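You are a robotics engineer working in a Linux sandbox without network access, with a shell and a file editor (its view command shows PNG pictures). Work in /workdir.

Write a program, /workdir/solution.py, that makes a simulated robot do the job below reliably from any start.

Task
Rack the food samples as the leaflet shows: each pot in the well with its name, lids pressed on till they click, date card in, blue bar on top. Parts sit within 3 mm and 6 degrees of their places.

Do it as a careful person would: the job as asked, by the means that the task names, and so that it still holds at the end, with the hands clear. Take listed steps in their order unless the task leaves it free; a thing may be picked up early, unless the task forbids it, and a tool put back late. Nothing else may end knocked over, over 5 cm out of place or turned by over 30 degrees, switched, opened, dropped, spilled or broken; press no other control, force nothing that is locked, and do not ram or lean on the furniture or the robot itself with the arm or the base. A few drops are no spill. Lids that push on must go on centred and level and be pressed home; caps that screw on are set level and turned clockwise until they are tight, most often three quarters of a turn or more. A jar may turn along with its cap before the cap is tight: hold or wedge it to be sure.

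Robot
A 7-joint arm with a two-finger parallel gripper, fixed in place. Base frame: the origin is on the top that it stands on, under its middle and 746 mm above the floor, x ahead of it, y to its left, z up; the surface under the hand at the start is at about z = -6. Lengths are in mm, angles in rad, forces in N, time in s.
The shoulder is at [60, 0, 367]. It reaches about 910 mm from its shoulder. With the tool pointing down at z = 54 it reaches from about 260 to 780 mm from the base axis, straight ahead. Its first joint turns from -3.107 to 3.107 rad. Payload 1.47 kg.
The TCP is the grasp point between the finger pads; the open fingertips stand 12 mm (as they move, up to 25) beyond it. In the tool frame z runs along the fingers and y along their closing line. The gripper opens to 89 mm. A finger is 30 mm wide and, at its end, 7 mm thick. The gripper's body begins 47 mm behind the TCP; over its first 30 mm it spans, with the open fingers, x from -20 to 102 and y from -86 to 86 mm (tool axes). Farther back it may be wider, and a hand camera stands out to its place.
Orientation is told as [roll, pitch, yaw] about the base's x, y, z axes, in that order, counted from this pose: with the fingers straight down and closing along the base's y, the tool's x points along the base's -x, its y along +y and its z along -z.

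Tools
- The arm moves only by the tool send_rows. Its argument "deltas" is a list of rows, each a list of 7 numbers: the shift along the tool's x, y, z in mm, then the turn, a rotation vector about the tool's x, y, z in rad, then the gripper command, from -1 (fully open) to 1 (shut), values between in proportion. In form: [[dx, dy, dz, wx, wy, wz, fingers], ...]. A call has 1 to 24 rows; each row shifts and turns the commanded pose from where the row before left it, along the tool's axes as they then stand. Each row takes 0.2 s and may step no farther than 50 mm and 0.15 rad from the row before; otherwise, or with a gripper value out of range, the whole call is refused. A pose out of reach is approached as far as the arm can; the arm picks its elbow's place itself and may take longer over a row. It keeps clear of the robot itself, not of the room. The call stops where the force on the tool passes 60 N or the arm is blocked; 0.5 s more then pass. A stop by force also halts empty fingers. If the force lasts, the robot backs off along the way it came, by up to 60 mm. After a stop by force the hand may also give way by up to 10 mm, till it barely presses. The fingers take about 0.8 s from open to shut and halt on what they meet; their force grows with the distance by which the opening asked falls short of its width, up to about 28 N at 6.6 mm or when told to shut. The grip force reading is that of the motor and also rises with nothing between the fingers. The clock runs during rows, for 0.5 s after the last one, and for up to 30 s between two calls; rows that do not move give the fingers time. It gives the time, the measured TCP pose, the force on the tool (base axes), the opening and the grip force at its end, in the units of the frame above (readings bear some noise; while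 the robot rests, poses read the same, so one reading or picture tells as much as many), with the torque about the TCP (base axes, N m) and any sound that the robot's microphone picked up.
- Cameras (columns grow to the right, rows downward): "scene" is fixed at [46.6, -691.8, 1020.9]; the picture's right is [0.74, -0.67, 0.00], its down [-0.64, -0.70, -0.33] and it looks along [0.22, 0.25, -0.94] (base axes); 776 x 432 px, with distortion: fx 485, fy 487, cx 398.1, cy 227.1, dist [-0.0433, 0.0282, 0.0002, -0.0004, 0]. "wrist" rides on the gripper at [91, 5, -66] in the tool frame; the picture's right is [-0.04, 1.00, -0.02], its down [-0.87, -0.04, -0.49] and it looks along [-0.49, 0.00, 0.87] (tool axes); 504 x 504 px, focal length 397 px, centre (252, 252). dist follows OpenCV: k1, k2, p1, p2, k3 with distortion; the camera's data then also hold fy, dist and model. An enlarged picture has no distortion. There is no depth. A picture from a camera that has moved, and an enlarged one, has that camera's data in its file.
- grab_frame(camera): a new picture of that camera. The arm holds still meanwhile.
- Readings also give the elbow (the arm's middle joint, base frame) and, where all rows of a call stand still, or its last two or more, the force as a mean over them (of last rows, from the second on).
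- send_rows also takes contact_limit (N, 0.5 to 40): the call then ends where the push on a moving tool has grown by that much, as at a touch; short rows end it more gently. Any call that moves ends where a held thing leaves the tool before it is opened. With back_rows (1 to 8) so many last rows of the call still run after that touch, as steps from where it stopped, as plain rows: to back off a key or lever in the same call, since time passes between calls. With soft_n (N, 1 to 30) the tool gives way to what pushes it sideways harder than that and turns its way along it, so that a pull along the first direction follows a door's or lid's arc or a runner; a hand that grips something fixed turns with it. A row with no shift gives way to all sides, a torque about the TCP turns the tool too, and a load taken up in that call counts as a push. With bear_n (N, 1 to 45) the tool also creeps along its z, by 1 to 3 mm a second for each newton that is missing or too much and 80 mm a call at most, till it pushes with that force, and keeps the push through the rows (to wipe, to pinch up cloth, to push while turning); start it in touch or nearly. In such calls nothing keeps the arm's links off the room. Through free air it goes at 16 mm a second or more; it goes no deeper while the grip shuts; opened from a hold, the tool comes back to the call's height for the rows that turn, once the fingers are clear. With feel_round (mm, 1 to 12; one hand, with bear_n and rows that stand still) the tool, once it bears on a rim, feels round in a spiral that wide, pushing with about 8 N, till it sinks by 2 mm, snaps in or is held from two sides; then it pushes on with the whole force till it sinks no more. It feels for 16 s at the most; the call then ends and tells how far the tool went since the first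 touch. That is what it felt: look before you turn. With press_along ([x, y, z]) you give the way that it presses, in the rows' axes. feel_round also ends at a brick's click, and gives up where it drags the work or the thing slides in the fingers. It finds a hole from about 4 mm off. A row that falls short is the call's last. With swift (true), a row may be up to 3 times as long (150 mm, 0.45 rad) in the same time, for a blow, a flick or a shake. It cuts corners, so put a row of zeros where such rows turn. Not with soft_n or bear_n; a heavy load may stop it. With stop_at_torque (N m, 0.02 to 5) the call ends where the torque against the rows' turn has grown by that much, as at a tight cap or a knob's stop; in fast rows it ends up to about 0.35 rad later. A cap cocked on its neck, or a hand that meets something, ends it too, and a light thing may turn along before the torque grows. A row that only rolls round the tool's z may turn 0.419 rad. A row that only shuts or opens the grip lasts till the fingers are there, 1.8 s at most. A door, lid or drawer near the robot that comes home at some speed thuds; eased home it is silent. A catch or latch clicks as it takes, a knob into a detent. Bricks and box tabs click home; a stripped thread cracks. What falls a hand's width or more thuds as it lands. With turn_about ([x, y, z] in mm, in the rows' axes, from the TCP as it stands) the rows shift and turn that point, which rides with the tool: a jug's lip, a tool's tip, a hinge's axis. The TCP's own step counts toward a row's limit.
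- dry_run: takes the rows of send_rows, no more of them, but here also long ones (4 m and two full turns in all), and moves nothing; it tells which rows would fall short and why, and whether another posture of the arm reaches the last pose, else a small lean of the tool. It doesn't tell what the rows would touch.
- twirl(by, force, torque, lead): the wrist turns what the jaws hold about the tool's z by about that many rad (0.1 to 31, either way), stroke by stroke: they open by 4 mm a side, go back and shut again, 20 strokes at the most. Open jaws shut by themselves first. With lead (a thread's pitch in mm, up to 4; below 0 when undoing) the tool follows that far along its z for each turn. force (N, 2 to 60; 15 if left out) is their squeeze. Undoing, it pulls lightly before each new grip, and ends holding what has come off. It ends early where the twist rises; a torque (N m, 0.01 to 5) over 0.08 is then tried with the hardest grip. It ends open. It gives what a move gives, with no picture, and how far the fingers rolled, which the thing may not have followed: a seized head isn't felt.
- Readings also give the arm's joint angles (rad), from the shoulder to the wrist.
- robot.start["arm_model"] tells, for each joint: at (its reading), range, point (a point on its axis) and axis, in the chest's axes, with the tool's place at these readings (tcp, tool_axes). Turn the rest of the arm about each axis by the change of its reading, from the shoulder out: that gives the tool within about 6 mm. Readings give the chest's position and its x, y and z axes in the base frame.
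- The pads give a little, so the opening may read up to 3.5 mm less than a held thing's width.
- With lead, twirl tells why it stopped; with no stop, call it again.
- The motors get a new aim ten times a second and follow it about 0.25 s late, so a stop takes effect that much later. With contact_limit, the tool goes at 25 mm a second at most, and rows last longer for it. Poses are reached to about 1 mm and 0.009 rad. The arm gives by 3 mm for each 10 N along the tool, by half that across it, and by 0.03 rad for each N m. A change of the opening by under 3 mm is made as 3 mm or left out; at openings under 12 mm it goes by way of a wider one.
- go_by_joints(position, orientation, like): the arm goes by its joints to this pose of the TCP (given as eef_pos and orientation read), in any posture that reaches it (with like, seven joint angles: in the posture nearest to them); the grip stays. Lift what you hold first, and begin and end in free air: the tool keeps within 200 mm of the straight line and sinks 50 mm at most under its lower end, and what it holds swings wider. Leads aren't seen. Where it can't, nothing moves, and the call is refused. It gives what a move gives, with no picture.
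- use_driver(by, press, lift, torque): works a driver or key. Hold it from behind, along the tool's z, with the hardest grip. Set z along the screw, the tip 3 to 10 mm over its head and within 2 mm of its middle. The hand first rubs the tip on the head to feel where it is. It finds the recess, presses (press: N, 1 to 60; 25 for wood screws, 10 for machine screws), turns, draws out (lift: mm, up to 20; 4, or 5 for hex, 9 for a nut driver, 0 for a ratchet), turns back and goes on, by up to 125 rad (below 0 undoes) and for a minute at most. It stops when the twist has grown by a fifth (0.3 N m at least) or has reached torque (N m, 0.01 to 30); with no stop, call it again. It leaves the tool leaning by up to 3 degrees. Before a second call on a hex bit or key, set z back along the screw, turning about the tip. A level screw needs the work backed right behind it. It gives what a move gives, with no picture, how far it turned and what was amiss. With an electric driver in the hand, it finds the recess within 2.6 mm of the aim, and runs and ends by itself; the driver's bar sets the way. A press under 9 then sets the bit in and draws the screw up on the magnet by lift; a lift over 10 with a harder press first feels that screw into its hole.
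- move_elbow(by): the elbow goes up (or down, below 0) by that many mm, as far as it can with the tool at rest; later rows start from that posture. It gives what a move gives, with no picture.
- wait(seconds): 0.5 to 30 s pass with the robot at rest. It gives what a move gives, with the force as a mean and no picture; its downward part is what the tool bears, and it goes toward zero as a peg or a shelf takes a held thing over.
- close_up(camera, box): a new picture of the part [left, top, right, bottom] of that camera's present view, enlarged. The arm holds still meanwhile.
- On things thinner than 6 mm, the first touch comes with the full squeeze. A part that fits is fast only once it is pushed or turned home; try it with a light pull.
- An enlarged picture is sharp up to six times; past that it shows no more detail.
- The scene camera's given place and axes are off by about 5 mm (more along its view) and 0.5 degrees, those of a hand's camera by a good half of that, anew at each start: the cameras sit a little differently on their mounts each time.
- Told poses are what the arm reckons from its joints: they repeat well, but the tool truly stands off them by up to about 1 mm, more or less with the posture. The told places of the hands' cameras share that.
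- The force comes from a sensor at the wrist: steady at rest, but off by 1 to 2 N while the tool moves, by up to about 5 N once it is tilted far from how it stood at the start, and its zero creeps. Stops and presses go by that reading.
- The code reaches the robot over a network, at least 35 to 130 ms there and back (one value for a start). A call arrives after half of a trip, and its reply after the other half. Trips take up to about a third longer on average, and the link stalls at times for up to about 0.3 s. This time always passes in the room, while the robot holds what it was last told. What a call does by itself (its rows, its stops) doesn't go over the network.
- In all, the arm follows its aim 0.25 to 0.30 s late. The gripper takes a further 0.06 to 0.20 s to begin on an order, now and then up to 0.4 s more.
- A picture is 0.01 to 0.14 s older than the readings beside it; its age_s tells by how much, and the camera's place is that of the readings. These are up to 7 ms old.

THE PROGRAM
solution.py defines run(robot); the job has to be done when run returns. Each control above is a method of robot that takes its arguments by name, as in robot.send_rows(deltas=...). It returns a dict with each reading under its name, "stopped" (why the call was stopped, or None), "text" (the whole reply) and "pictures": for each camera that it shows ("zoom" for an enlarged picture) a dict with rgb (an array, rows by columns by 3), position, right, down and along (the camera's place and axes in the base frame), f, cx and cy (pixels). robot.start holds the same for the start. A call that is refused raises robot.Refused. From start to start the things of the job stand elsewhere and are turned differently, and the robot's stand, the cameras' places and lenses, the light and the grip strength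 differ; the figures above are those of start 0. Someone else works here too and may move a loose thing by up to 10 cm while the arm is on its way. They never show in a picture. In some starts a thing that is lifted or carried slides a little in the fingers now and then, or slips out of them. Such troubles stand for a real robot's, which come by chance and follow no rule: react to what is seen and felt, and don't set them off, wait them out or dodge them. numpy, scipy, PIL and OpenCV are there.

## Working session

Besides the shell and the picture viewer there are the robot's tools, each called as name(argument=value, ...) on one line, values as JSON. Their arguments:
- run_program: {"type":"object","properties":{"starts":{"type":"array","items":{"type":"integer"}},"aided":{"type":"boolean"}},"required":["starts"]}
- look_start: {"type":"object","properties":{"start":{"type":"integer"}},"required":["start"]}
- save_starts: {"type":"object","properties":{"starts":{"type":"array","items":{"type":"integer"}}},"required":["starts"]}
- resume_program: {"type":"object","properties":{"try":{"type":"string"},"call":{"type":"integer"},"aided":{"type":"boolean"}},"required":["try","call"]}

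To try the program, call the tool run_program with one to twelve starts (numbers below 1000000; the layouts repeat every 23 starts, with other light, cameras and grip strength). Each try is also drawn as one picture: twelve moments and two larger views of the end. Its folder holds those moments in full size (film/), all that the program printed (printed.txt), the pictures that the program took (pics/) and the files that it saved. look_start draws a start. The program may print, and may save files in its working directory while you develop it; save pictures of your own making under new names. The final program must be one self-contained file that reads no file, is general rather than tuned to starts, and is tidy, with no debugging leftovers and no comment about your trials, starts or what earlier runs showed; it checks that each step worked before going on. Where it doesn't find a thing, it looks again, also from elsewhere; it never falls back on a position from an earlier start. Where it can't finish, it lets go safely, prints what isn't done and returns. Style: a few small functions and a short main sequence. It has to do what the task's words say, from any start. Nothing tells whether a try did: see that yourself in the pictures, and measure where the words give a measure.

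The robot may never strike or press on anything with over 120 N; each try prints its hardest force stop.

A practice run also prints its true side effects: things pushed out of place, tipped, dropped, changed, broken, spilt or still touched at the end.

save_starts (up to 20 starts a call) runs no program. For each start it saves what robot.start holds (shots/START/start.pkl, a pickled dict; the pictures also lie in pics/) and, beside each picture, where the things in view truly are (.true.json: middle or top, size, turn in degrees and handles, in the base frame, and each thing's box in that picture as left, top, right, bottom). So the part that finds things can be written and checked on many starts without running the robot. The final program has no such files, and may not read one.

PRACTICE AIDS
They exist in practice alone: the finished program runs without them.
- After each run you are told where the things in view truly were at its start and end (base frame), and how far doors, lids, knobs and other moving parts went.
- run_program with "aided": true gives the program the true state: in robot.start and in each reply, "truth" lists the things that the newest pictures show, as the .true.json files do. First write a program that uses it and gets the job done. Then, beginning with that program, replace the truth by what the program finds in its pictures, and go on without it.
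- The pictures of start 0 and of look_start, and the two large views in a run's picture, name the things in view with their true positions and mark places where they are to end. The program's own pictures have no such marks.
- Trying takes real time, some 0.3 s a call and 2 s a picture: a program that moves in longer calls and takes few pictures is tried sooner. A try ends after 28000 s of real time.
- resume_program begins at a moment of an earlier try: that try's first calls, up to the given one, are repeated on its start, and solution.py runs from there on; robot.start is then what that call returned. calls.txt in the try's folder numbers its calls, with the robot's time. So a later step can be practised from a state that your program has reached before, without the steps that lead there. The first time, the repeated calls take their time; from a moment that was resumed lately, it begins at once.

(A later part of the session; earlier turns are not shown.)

View /workdir/dev/sc0.png

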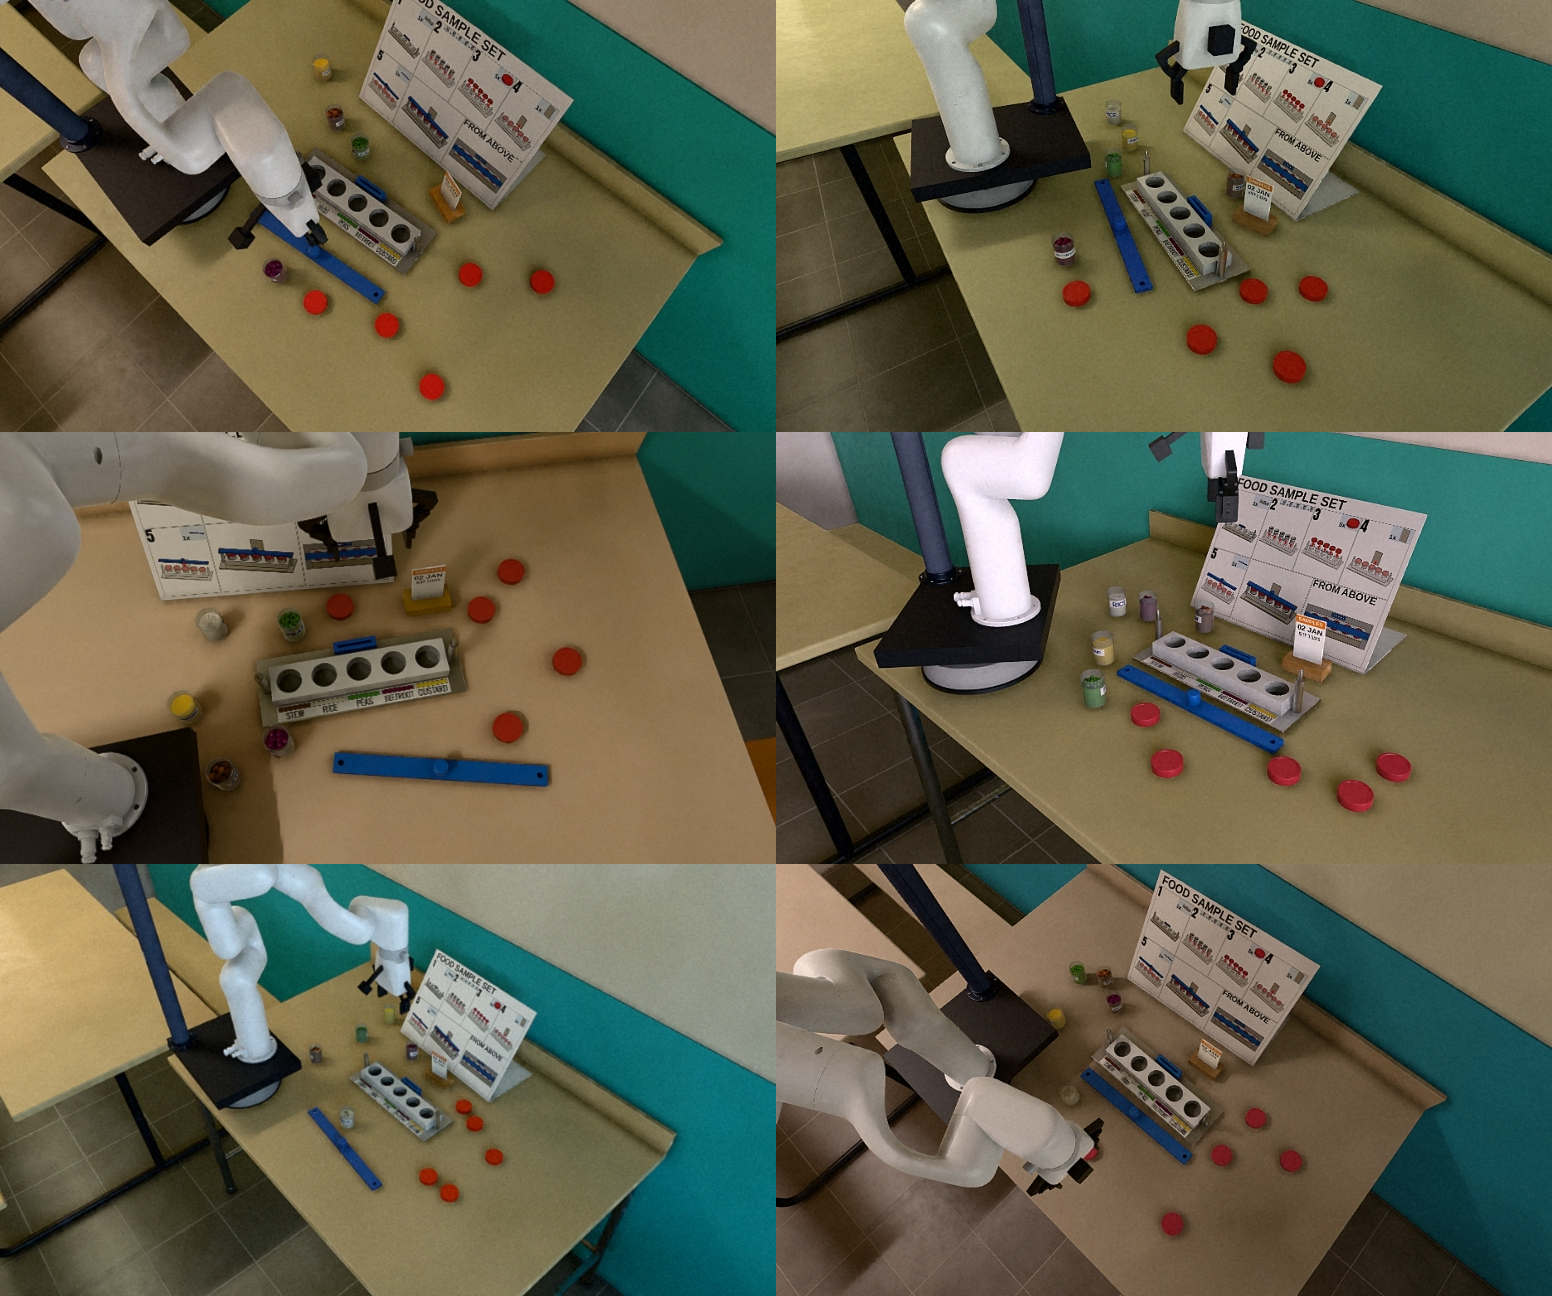

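View /workdir/dev/sc1.png

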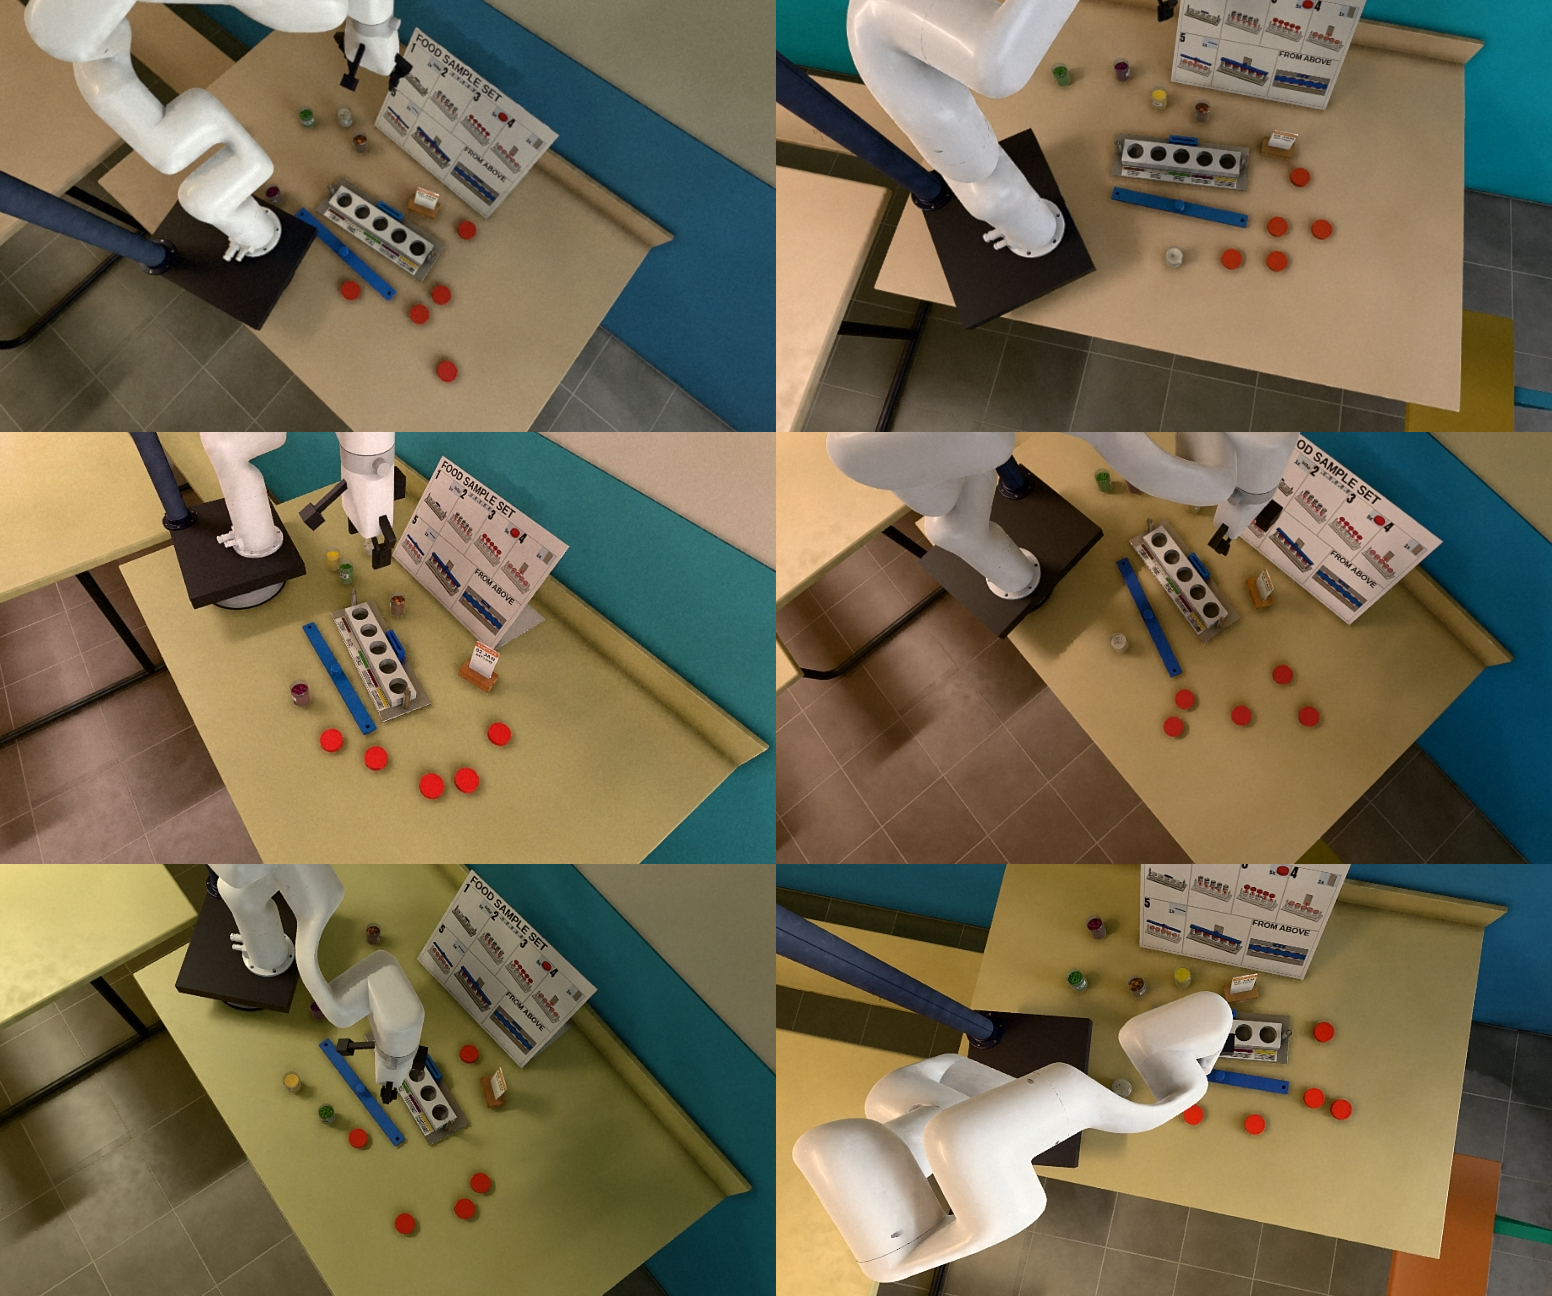

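View /workdir/dev/sc2.png

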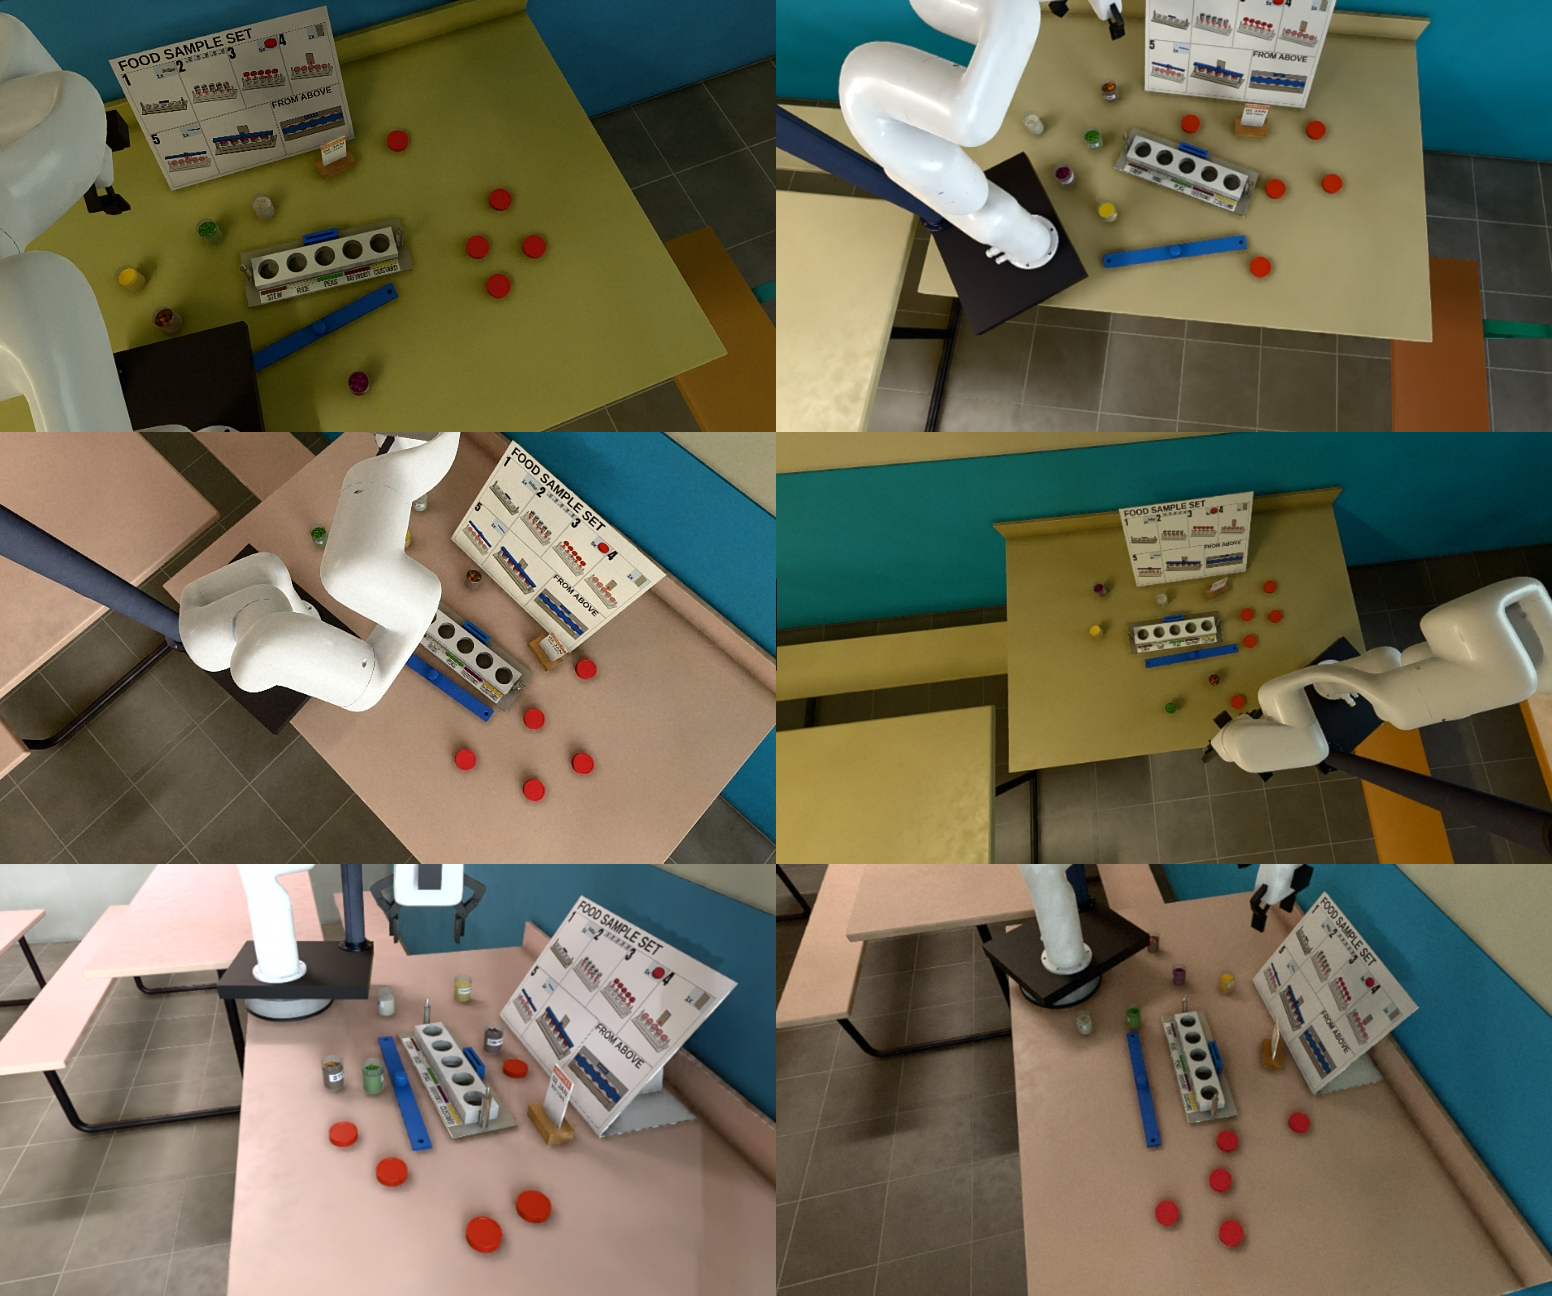

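View /workdir/dev/sc3.png

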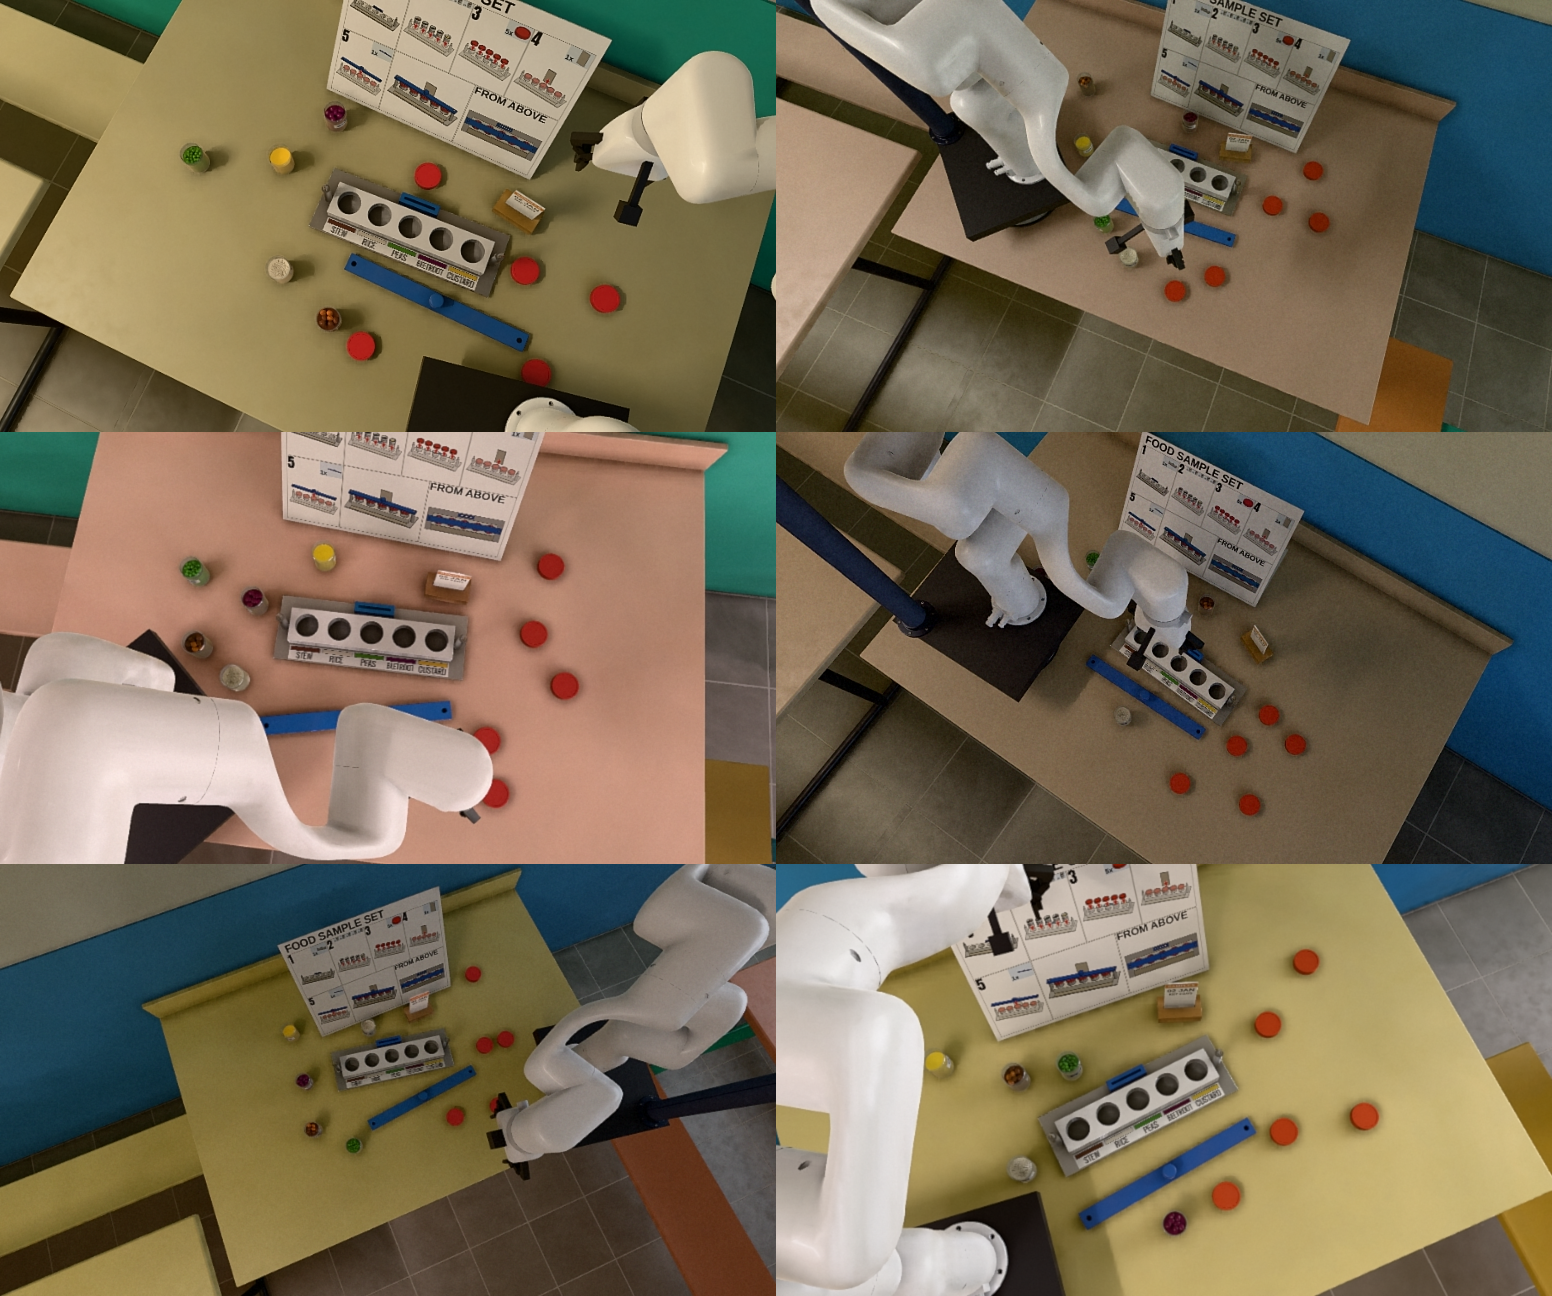

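save_starts(starts=[40,41,42,43,44,45,46,47,48,49,50,51,52,53,54,55,56,57,58,59])

```text
shots/40: start.pkl, pics/000_scene.true.json, pics/000_wrist.true.json
shots/41: start.pkl, pics/000_scene.true.json, pics/000_wrist.true.json
shots/42: start.pkl, pics/000_scene.true.json, pics/000_wrist.true.json
shots/43: start.pkl, pics/000_scene.true.json, pics/000_wrist.true.json
shots/44: start.pkl, pics/000_scene.true.json, pics/000_wrist.true.json
shots/45: start.pkl, pics/000_scene.true.json, pics/000_wrist.true.json
shots/46: start.pkl, pics/000_scene.true.json, pics/000_wrist.true.json
shots/47: start.pkl, pics/000_scene.true.json, pics/000_wrist.true.json
shots/48: start.pkl, pics/000_scene.true.json, pics/000_wrist.true.json
shots/49: start.pkl, pics/000_scene.true.json, pics/000_wrist.true.json
shots/50: start.pkl, pics/000_scene.true.json, pics/000_wrist.true.json
shots/51: start.pkl, pics/000_scene.true.json, pics/000_wrist.true.json
shots/52: start.pkl, pics/000_scene.true.json, pics/000_wrist.true.json
shots/53: start.pkl, pics/000_scene.true.json, pics/000_wrist.true.json
shots/54: start.pkl, pics/000_scene.true.json, pics/000_wrist.true.json
shots/55: start.pkl, pics/000_scene.true.json, pics/000_wrist.true.json
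shots/56: start.pkl, pics/000_scene.true.json, pics/000_wrist.true.json
shots/57: start.pkl, pics/000_scene.true.json, pics/000_wrist.true.json
shots/58: start.pkl, pics/000_scene.true.json, pics/000_wrist.true.json
shots/59: start.pkl, pics/000_scene.true.json, pics/000_wrist.true.json
```

save_starts(starts=[60,61,62,63,64,65,66,67,68,69,70,71,72,73,74,75,76,77,78,79])

```text
shots/60: start.pkl, pics/000_scene.true.json, pics/000_wrist.true.json
shots/61: start.pkl, pics/000_scene.true.json, pics/000_wrist.true.json
shots/62: start.pkl, pics/000_scene.true.json, pics/000_wrist.true.json
shots/63: start.pkl, pics/000_scene.true.json, pics/000_wrist.true.json
shots/64: start.pkl, pics/000_scene.true.json, pics/000_wrist.true.json
shots/65: start.pkl, pics/000_scene.true.json, pics/000_wrist.true.json
shots/66: start.pkl, pics/000_scene.true.json, pics/000_wrist.true.json
shots/67: start.pkl, pics/000_scene.true.json, pics/000_wrist.true.json
shots/68: start.pkl, pics/000_scene.true.json, pics/000_wrist.true.json
shots/69: start.pkl, pics/000_scene.true.json, pics/000_wrist.true.json
shots/70: start.pkl, pics/000_scene.true.json, pics/000_wrist.true.json
shots/71: start.pkl, pics/000_scene.true.json, pics/000_wrist.true.json
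shots/72: start.pkl, pics/000_scene.true.json, pics/000_wrist.true.json
shots/73: start.pkl, pics/000_scene.true.json, pics/000_wrist.true.json
shots/74: start.pkl, pics/000_scene.true.json, pics/000_wrist.true.json
shots/75: start.pkl, pics/000_scene.true.json, pics/000_wrist.true.json
shots/76: start.pkl, pics/000_scene.true.json, pics/000_wrist.true.json
shots/77: start.pkl, pics/000_scene.true.json, pics/000_wrist.true.json
shots/78: start.pkl, pics/000_scene.true.json, pics/000_wrist.true.json
shots/79: start.pkl, pics/000_scene.true.json, pics/000_wrist.true.json
```

```bash
cd /workdir; cat > dev/lay.py <<'E'
import pickle, json, numpy as np, glob, os
def layout(L):
    th=[]
    for s in range(L,200,23):
        if not os.path.exists(f'/workdir/shots/{s}'): continue
        for c in ('scene','wrist'):
            for t in json.load(open(f'/workdir/shots/{s}/pics/000_{c}.true.json'))['things']:
                if not any(u['name']==t['name'] and np.hypot(*(np.array(u['centre'][:2])-t['centre'][:2]))<15 for u in th): th.append(t)
    return th
if __name__=='__main__':
  for L in range(23):
    th=layout(L)
    g=lambda n:[t for t in th if n in t['name']]
    r=lambda t:int(np.hypot(*t['centre'][:2]))
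    rk=g('rack')[0]; a=np.radians(rk['yaw']); R=np.array([[np.cos(a),np.sin(a)],[-np.sin(a),np.cos(a)]])
    rel=lambda t:(R@(np.array(t['centre'][:2])-rk['centre'][:2])).round().astype(int).tolist()
    print(L,len(th),'rack',rk['centre'][:2],rk['yaw'],rk['size'],rk['foot_top_z'][0],'lids',sorted(r(t) for t in g('lid')),'card',r(g('date')[0]),(g('date')[0]['yaw']-rk['yaw']),'leaf',rel(g('leaf')[0]),g('leaf')[0]['yaw']-rk['yaw'],'bar',r(g('bar')[0]))
    print('     pots',[(int(t['centre'][0]),int(t['centre'][1]),r(t)) for t in sorted(g('sample pot'),key=r)])
E
python3 dev/lay.py
```

```text
0 15 rack [253.0, -333.0] -79.0 [355.0, 124.0, 92.0] -6.0 lids [437, 585, 697, 732, 849] card 617 -24.0 leaf [47, 304] -7.0 bar 368
     pots [(192, -103, 217), (26, -331, 332), (359, -131, 382), (352, -231, 421), (426, 1, 426)]
1 15 rack [294.0, 355.0] 6.0 [346.0, 121.0, 89.0] -9.0 lids [421, 635, 654, 745, 768] card 608 26.0 leaf [-124, 301] 5.0 bar 356
     pots [(66, 283, 290), (310, 115, 330), (-25, 351, 351), (-163, 350, 386), (235, 512, 563)]
2 15 rack [202.0, -401.0] -92.0 [356.0, 124.0, 92.0] -6.0 lids [520, 627, 701, 778, 798] card 636 -2.0 leaf [-114, 295] -6.0 bar 497
     pots [(75, -154, 171), (201, -103, 225), (108, -248, 270), (345, -162, 381), (315, -300, 435)]
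3 15 rack [456.0, -108.0] -46.0 [353.0, 123.0, 91.0] -7.0 lids [375, 478, 631, 737, 775] card 628 6.0 leaf [-21, 286] 0.0 bar 437
     pots [(236, -22, 237), (223, -158, 273), (260, 178, 315), (329, 150, 361), (447, 88, 455)]
4 15 rack [327.0, -359.0] -87.0 [343.0, 120.0, 88.0] -1.0 lids [664, 677, 716, 737, 794] card 599 6.0 leaf [-20, 295] -3.0 bar 413
     pots [(229, -58, 236), (150, -342, 373), (401, -66, 406), (475, -236, 530), (532, -45, 533)]
5 15 rack [401.0, 309.0] 0.0 [371.0, 129.0, 96.0] -2.0 lids [399, 676, 712, 778, 881] card 642 4.0 leaf [-69, 303] 4.0 bar 467
     pots [(68, 256, 264), (262, 126, 290), (7, 400, 400), (156, 400, 429), (76, 441, 447)]
6 15 rack [237.0, -252.0] -96.0 [348.0, 121.0, 90.0] -1.0 lids [270, 456, 501, 569, 576] card 478 12.0 leaf [36, 312] -9.0 bar 240
     pots [(179, 42, 183), (291, 267, 394), (424, 86, 432), (426, -89, 435), (478, -8, 478)]
7 15 rack [419.0, 34.0] -33.0 [319.0, 111.0, 82.0] -2.0 lids [470, 570, 580, 663, 679] card 638 -6.0 leaf [154, 286] -5.0 bar 369
     pots [(298, -169, 342), (254, 366, 445), (442, 198, 484), (394, 310, 501), (519, 120, 532)]
8 15 rack [212.0, -384.0] -92.0 [328.0, 114.0, 85.0] -1.0 lids [540, 620, 729, 759, 764] card 661 29.0 leaf [-119, 298] 11.0 bar 406
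     pots [(232, -61, 239), (245, -121, 273), (349, -50, 352), (16, -421, 421), (316, -280, 422)]
9 15 rack [343.0, 279.0] -15.0 [337.0, 117.0, 87.0] -9.0 lids [546, 567, 680, 732, 825] card 637 -17.0 leaf [115, 318] 14.0 bar 369
     pots [(336, 44, 338), (8, 343, 343), (71, 392, 398), (230, 451, 506), (195, 538, 572)]
10 15 rack [466.0, -204.0] -49.0 [321.0, 112.0, 83.0] -7.0 lids [523, 595, 745, 782, 798] card 685 -18.0 leaf [-105, 293] 10.0 bar 432
     pots [(195, -83, 211), (286, 156, 325), (179, -282, 334), (371, 6, 371), (278, -342, 440)]
11 15 rack [448.0, 224.0] 0.0 [357.0, 125.0, 92.0] -8.0 lids [398, 553, 701, 755, 767] card 599 15.0 leaf [5, 287] -8.0 bar 470
     pots [(218, 66, 227), (76, 330, 338), (231, 325, 398), (112, 473, 486), (344, 360, 497)]
12 15 rack [294.0, 318.0] -1.0 [319.0, 111.0, 82.0] -1.0 lids [628, 646, 733, 735, 752] card 628 15.0 leaf [-90, 325] 5.0 bar 319
     pots [(-8, 273, 273), (302, 77, 311), (-66, 367, 372), (89, 424, 433), (198, 451, 492)]
13 14 rack [481.0, 11.0] -51.0 [366.0, 128.0, 95.0] -8.0 lids [571, 598, 675, 823, 848] card 696 16.0 leaf [-5, 336] 15.0 bar 386
     pots [(194, 146, 242), (248, 3, 248), (305, 201, 365), (185, 322, 371), (408, 307, 510)]
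14 15 rack [293.0, -312.0] -89.0 [335.0, 117.0, 86.0] -5.0 lids [487, 604, 651, 717, 733] card 623 -18.0 leaf [13, 273] -7.0 bar 355
     pots [(101, -150, 180), (277, 141, 310), (411, -19, 411), (438, -221, 490), (518, 15, 518)]
15 15 rack [516.0, 282.0] -121.0 [339.0, 118.0, 87.0] -2.0 lids [325, 333, 333, 403, 440] card 544 18.0 leaf [87, 289] 1.0 bar 503
     pots [(295, 287, 411), (314, 460, 556), (636, 247, 682), (691, 503, 854), (807, 401, 901)]
16 15 rack [335.0, 397.0] 16.0 [370.0, 129.0, 95.0] -7.0 lids [555, 623, 672, 841, 844] card 753 -2.0 leaf [26, 301] -2.0 bar 476
     pots [(66, 255, 263), (368, 157, 400), (379, 238, 447), (-8, 452, 452), (236, 498, 551)]
17 15 rack [468.0, 57.0] -34.0 [325.0, 113.0, 84.0] -10.0 lids [663, 720, 726, 746, 816] card 613 -15.0 leaf [-63, 321] 4.0 bar 433
     pots [(196, -69, 207), (266, 36, 268), (88, 273, 286), (240, 228, 331), (347, 301, 459)]
18 15 rack [359.0, 291.0] -98.0 [364.0, 127.0, 94.0] -2.0 lids [159, 337, 343, 349, 551] card 454 -12.0 leaf [-36, 300] -3.0 bar 320
     pots [(159, 392, 423), (223, 503, 550), (429, 562, 707), (540, 485, 725), (390, 725, 823)]
19 15 rack [400.0, -133.0] -47.0 [367.0, 128.0, 95.0] -9.0 lids [503, 571, 677, 794, 801] card 589 15.0 leaf [64, 290] -2.0 bar 407
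     pots [(199, 31, 201), (167, -197, 258), (272, 211, 344), (192, -309, 363), (494, -19, 494)]
20 15 rack [440.0, -38.0] -48.0 [367.0, 128.0, 95.0] -3.0 lids [575, 584, 724, 745, 822] card 617 -3.0 leaf [22, 307] -4.0 bar 342
     pots [(192, 66, 203), (178, 163, 241), (313, 160, 351), (262, 282, 384), (473, 141, 493)]
21 15 rack [141.0, -383.0] -95.0 [328.0, 114.0, 85.0] -1.0 lids [537, 598, 642, 688, 721] card 588 -21.0 leaf [-149, 305] 7.0 bar 356
     pots [(153, 24, 154), (257, -64, 264), (-32, -338, 339), (306, -244, 391), (304, -363, 473)]
22 15 rack [558.0, -162.0] -180.0 [366.0, 128.0, 94.0] -9.0 lids [245, 280, 301, 416, 453] card 533 10.0 leaf [1, 260] 11.0 bar 493
     pots [(609, -269, 665), (721, 76, 724), (828, 4, 828), (830, -143, 842), (848, -306, 901)]
```

```bash
cd /workdir; cat > dev/x_base.py <<'E'
import pickle
import numpy as np, cv2
from scipy.spatial.transform import Rotation as Rot
DOWN = np.diag([-1.0, 1.0, -1.0])
def axes_of(o): return Rot.from_euler('xyz', o).as_matrix() @ DOWN
def rpy_of(R): return Rot.from_matrix(R @ DOWN).as_euler('xyz')
def tool(yaw, pitch=0.0): return axes_of([0, pitch, yaw])
class Arm:
    def __init__(s, robot):
        s.r = robot; s.last = robot.start; s.g = -1.0
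    @property
    def p(s): return np.array(s.last['eef_pos'], float)
    @property
    def R(s): return axes_of(s.last['orientation'])
    def rows(s, p, R, step=40, turn=0.13):
        p0, R0 = s.p, s.R
        w = Rot.from_matrix(R0.T @ R).as_rotvec()
        n = int(max(1, np.ceil(np.linalg.norm(p - p0) / step), np.ceil(np.linalg.norm(w) / turn)))
        out = []
        for i in range(n):
            Ri = R0 @ Rot.from_rotvec(w * i / n).as_matrix()
            out.append([*map(float, Ri.T @ (p - p0) / n), *map(float, w / n), s.g])
        return out
    def move(s, p, R=None, step=40, **kw):
        rows = s.rows(np.array(p, float), s.R if R is None else R, step)
        for i in range(0, len(rows), 24):
            s.last = s.r.send_rows(deltas=rows[i:i + 24], **kw)
            if s.last['stopped']: break
        return s.last
    def grip(s, g):
        s.g = g; s.last = s.r.send_rows(deltas=[[0, 0, 0, 0, 0, 0, g]]); return s.last
E
cat > dev/x1.py <<'E'
def run(robot):
    a = Arm(robot)
    print(robot.start.keys())
    r = robot.close_up(camera='scene', box=[400, 30, 660, 250]); print(r['text'], {k:v for k,v in r['pictures']['zoom'].items() if k!='rgb'}, r['pictures']['zoom']['rgb'].shape, r.keys())
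    r = robot.close_up(camera='scene', box=[410, 130, 610, 250])
    yaw = np.radians(-46 + 90)
    n = np.array([np.cos(yaw), np.sin(yaw), 0]); c = np.array([456, -108, 0.])
    r = a.move(c + [0, 0, 300], tool(yaw)); print(r['text'], r.keys(), r['pictures'].keys())
    r = a.move(c + [0, 0, 250] - 20 * n, tool(yaw, -0.6)); print(r['text'])
    r = robot.grab_frame(camera='wrist'); print(r['text'], r.keys())
    r = robot.close_up(camera='wrist', box=[0, 0, 504, 504]);  print(r['text'], {k:v for k,v in r['pictures']['zoom'].items() if k!='rgb'}, r['pictures']['zoom']['rgb'].shape)
    r = robot.close_up(camera='wrist', box=[0, 100, 252, 352]);  print(r['text'], {k:v for k,v in r['pictures']['zoom'].items() if k!='rgb'}, r['pictures']['zoom']['rgb'].shape)
    r = robot.close_up(camera='wrist', box=[0, 200, 252, 452])
    r = robot.close_up(camera='wrist', box=[200, 100, 504, 404])
    r = a.move(c + [0, 0, 130], tool(yaw)); print(r['text'])
    robot.close_up(camera='wrist', box=[0, 0, 504, 504])
    for g in (-0.5, 0, 0.5, 1.0):
        r = a.grip(g); print(g, r['opening'], r['grasp_force'], r['time'], r['eef_pos'])
        robot.grab_frame(camera='wrist')
    r = robot.dry_run(deltas=[[-600, 0, 0, 0, 0, 0, 1]]); print(r)
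E
cat dev/x_base.py dev/x1.py > solution.py
```

```text
(no output)
```

run_program(starts=[3], aided=true)

```text
start 3: the program ran to its end; ended at 11 s after 20 calls; force stops 0; side effects: none; picture: runs/006_start3/film.png
truly, at the start (base frame, mm): sample rack middle [456.0, -108.0, 39.0], turned -46.0 degrees; stew sample pot middle [447.0, 88.0, 22.0], turned -95.0 degrees; rice sample pot middle [260.0, 178.0, 22.0], turned 22.0 degrees; peas sample pot middle [223.0, -158.0, 22.0], turned 110.0 degrees; beetroot sample pot middle [329.0, 150.0, 22.0], turned 142.0 degrees; custard sample pot middle [236.0, -22.0, 22.0], turned -62.0 degrees; date card middle [621.0, -94.0, 53.0], turned -40.0 degrees; keeper bar middle [396.0, -187.0, 9.0], turned -45.0 degrees; pot lid middle [311.0, -211.0, 0.0], turned 97.0 degrees; pot lid middle [341.0, -335.0, 0.0], turned 78.0 degrees; pot lid middle [515.0, -366.0, 0.0], turned -150.0 degrees; pot lid middle [681.0, -372.0, 0.0], turned 87.0 degrees; pot lid middle [604.0, -424.0, 0.0], turned -155.0 degrees; card stand middle [623.0, -92.0, 5.0], turned -40.0 degrees; leaflet middle [647.0, 106.0, 129.0], turned -46.0 degrees
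truly, at the end (base frame, mm): sample rack middle [456.0, -108.0, 39.0], turned -46.0 degrees; stew sample pot middle [447.0, 88.0, 22.0], turned -95.0 degrees; rice sample pot middle [260.0, 178.0, 22.0], turned 22.0 degrees; peas sample pot middle [223.0, -158.0, 22.0], turned 110.0 degrees; beetroot sample pot middle [329.0, 150.0, 22.0], turned 142.0 degrees; custard sample pot middle [236.0, -22.0, 22.0], turned -62.0 degrees; date card middle [621.0, -94.0, 53.0], turned -40.0 degrees; keeper bar middle [396.0, -187.0, 9.0], turned -45.0 degrees; pot lid middle [311.0, -211.0, 0.0], turned 97.0 degrees; pot lid middle [341.0, -335.0, 0.0], turned 78.0 degrees; pot lid middle [515.0, -366.0, 0.0], turned -150.0 degrees; pot lid middle [681.0, -372.0, 0.0], turned 87.0 degrees; pot lid middle [604.0, -424.0, 0.0], turned -155.0 degrees; card stand middle [623.0, -92.0, 5.0], turned -40.0 degrees; leaflet middle [647.0, 106.0, 129.0], turned -46.0 degrees
, -108.3, 130.6]
0.5 22.0 0.2 9.1 [456.5, -108.3, 130.6]
1.0 0.0 21.8 10.4 [456.5, -108.3, 130.6]
{'stopped': None, 'text': 'would fall short: row 1 (row 1: the arm is stretched; short by 178.0 mm and 0.0 rad; no clear posture reaches the last pose from here)', 'would fall short': 'row 1 (row 1: the arm is stretched; short by 178.0 mm and 0.0 rad; no clear posture reaches the last pose from here)', 'truth': [{'name': 'sample rack', 'centre': [456.0, -108.0, 39.0], 'size': [353.0, 123.0, 91.0], 'yaw': -46.0, 'tilt': 0, 'foot_top_z': [-7.0, 84.0]}, {'name': 'stew sample pot', 'centre': [447.0, 88.0, 22.0], 'size': [43.0, 43.0, 58.0], 'yaw': -95.0, 'tilt': 0, 'foot_top_z': [-7.0, 50.0]}, {'name': 'rice sample pot', 'centre': [260.0, 178.0, 22.0], 'size': [43.0, 43.0, 58.0], 'yaw': 22.0, 'tilt': 0, 'foot_top_z': [-7.0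, 50.0]}, {'name': 'peas sample pot', 'centre': [223.0, -158.0, 22.0], 'size': [43.0, 43.0, 58.0], 'yaw': 110.0, 'tilt': 0, 'foot_top_z': [-7.0, 50.0]}, {'name': 'beetroot sample pot', 'centre': [329.0, 150.0, 22.0], 'size': [43.0, 43.0, 58.0], 'yaw': 142.0, 'tilt': 0, 'foot_top_z': [-7.0, 50.0]}, {'name': 'custard sample pot', 'centre': [236.0, -22.0, 22.0], 'size': [43.0, 43.0, 58.0], 'yaw': -62.0, 'tilt': 0, 'foot_top_z': [-7.0, 50.0]}, {'name': 'date card', 'centre': [621.0, -94.0, 53.0], 'size': [58.0, 3.0, 113.0], 'yaw': -40.0, 'tilt': 3, 'foot_top_z': [-3.0, 110.0]}, {'name': 'keeper bar', 'centre': [396.0, -187.0, 9.0], 'size': [349.0, 33.0, 32.0], 'yaw': -45.0, 'tilt': 0, 'foot_top_z': [-7.0, 25.0]}, {'name': 'pot lid', 'centre': [311.0, -211.0, 0.0], 'size': [50.0, 50.0, 14.0], 'yaw': 97.0, 'tilt': 0, 'foot_top_z': [-7.0, 7.0]}, {'name': 'pot lid', 'centre': [341.0, -335.0, 0.0], 'size': [50.0, 50.0, 14.0], 'yaw': 78.0, 'tilt': 0, 'foot_top_z': [-7.0, 7.0]}, {'name': 'pot lid', 'centre': [515.0, -366.0, 0.0], 'size': [50.0, 50.0, 14.0], 'yaw': -150.0, 'tilt': 0, 'foot_top_z': [-7.0, 7.0]}, {'name': 'pot lid', 'centre': [681.0, -372.0, 0.0], 'size': [50.0, 50.0, 14.0], 'yaw': 87.0, 'tilt': 0, 'foot_top_z': [-7.0, 7.0]}, {'name': 'pot lid', 'centre': [604.0, -424.0, 0.0], 'size': [50.0, 50.0, 14.0], 'yaw': -155.0, 'tilt': 0, 'foot_top_z': [-7.0, 7.0]}, {'name': 'card stand', 'centre': [623.0, -92.0, 5.0], 'size': [82.0, 45.0, 25.0], 'yaw': -40.0, 'tilt': 0, 'foot_top_z': [-7.0, 18.0]}, {'name': 'leaflet', 'centre': [647.0, 106.0, 129.0], 'size': [431.0, 198.0, 273.0], 'yaw': -46.0, 'tilt': 0, 'foot_top_z': [-7.0, 265.0]}], 'pictures': {}}
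```

```bash
cd /workdir/runs/006_start3; cut -c1-420 printed.txt | grep -v chest; ls . pics film; cut -c1-150 calls.txt
```

```text
1.99 times; it has an f, cx and cy of its own {'position': array([ 308.8, -998. ,  609.7]), 'right': array([ 0.9971, -0.0762,  0.    ]), 'down': array([-0.0402, -0.5264, -0.8493]), 'along': array([ 0.0647,  0.8468, -0.528 ]), 'f': 1158.5, 'cx': 139.6, 'cy': 387.5, 'age_s': 0.088} (436, 776, 3) dict_keys(['stopped', 'text', '1.99 times; it has an f, cx and cy of its own', 'truth', 'pictures'])
time: 1.9
eef_pos: [456.5, -107.3, 300.0]
orientation: [-0.004, 0.0, 0.771]
ft_force: [0.1, 0.4, 0.4]
wrist_torque: [-0.04, -0.01, 0.03]
opening: 88.8
grasp_force: 0.1
joint angles: [-1.738, -0.744, 1.253, 2.25, 0.74, 1.265, 1.517]
elbow: [139.8, 174.9, 593.9]
joints allow a turn about the tool's z of: [1.745, -5.061]
time: 3.5
eef_pos: [440.6, -122.7, 250.0]
orientation: [0.005, -0.605, 0.759]
ft_force: [-0.6, 1.4, -0.3]
wrist_torque: [-0.15, -0.08, -0.11]
opening: 88.8
grasp_force: 0.0
joint angles: [-1.712, -0.389, 1.089, 2.525, 1.147, 1.087, 1.011]
elbow: [119.0, 81.1, 646.9]
joints allow a turn about the tool's z of: [2.094, -4.189]
taken dict_keys(['stopped', 'text', 'taken', 'truth', 'pictures'])
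1.00 times; it has an f, cx and cy of its own {'position': array([ 360. , -195.8,  256.9]), 'right': array([-0.6894,  0.7242,  0.0131]), 'down': array([0.3276, 0.2956, 0.8974]), 'along': array([ 0.6461,  0.6229, -0.4411]), 'f': 393.8, 'cx': 252.0, 'cy': 252.0, 'age_s': 0.022} (504, 504, 3)
2.00 times; it has an f, cx and cy of its own {'position': array([ 360. , -195.8,  257. ]), 'right': array([-0.6893,  0.7243,  0.013 ]), 'down': array([0.3278, 0.2959, 0.8973]), 'along': array([ 0.6461,  0.6227, -0.4413]), 'f': 787.6, 'cx': 504.0, 'cy': 304.0, 'age_s': 0.039} (504, 504, 3)
time: 5.3
eef_pos: [456.4, -108.5, 130.4]
orientation: [0.0, 0.005, 0.766]
ft_force: [0.0, 0.2, 0.2]
wrist_torque: [0.0, -0.02, 0.0]
opening: 88.8
grasp_force: 0.1
joint angles: [-2.114, -0.658, 1.888, 2.391, 0.96, 0.784, 1.431]
elbow: [202.0, 139.1, 588.9]
joints allow a turn about the tool's z of: [1.745, -5.061]
-0.5 66.8 0.1 6.7 [456.5, -108.4, 130.6]
0 44.0 0.1 7.9 [456.5, -108.3, 130.6]
0.5 22.0 0.2 9.1 [456.5, -108.3, 130.6]
1.0 0.0 21.8 10.4 [456.5, -108.3, 130.6]
{'stopped': None, 'text': 'would fall short: row 1 (row 1: the arm is stretched; short by 178.0 mm and 0.0 rad; no clear posture reaches the last pose from here)', 'would fall short': 'row 1 (row 1: the arm is stretched; short by 178.0 mm and 0.0 rad; no clear posture reaches the last pose from here)', 'truth': [{'name': 'sample rack', 'centre': [456.0, -108.0, 39.0], 'size': [353.0, 123.0, 91.0], 'yaw': -46.0, 'tilt
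.:
calls.txt
film
film.png
pics
printed.txt
solution.py

film:
00_0s.png
01_0s.png
02_5s.png
03_5s.png
04_5s.png
05_5s.png
06_10s.png
07_10s.png
08_10s.png
09_10s.png
10_11s.png
11_11s.png

pics:
000_scene.json
000_scene.png
000_wrist.json
000_wrist.png
001_zoom.json
001_zoom.png
002_zoom.json
002_zoom.png
005_wrist.json
005_wrist.png
006_zoom.json
006_zoom.png
007_zoom.json
007_zoom.png
008_zoom.json
008_zoom.png
009_zoom.json
009_zoom.png
012_zoom.json
012_zoom.png
014_wrist.json
014_wrist.png
016_wrist.json
016_wrist.png
018_wrist.json
018_wrist.png
021_wrist.json
021_wrist.png
1 0.1 s close_up
2 0.1 s close_up
3 1.9 s send_rows
4 3.5 s send_rows
5 3.5 s grab_frame
6 3.6 s close_up
7 3.6 s close_up
8 3.7 s close_up
9 3.8 s close_up
10 5.3 s send_rows
11 5.5 s close_up
12 6.7 s send_rows
13 6.7 s grab_frame
14 7.9 s send_rows
15 8.0 s grab_frame
16 9.1 s send_rows
17 9.2 s grab_frame
18 10.4 s send_rows
19 10.4 s grab_frame
20 10.5 s dry_run
```

```bash
cd /workdir; cat > dev/mont.py <<'E'
import sys, cv2, numpy as np
out=sys.argv[1]; cols=int(sys.argv[2]); W=int(sys.argv[3]); fs=sys.argv[4:]
ims=[]
for f in fs:
    im=cv2.imread(f); im=cv2.resize(im,(W,int(im.shape[0]*W/im.shape[1])),interpolation=cv2.INTER_AREA)
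    cv2.putText(im,f.split('/')[-1][:-4],(3,14),0,0.5,(0,255,255),1); ims.append(im)
H=max(i.shape[0] for i in ims); ims=[np.pad(i,((0,H-i.shape[0]),(0,0),(0,0))) for i in ims]
while len(ims)%cols: ims.append(ims[0]*0)
cv2.imwrite(out,np.vstack([np.hstack(ims[i:i+cols]) for i in range(0,len(ims),cols)]))
E
cd runs/006_start3/pics; python3 ../../../dev/mont.py /workdir/dev/m.png 3 504 005_wrist.png 007_zoom.png 008_zoom.png 009_zoom.png 012_zoom.png 016_wrist.png
```

```text
(no output)
```

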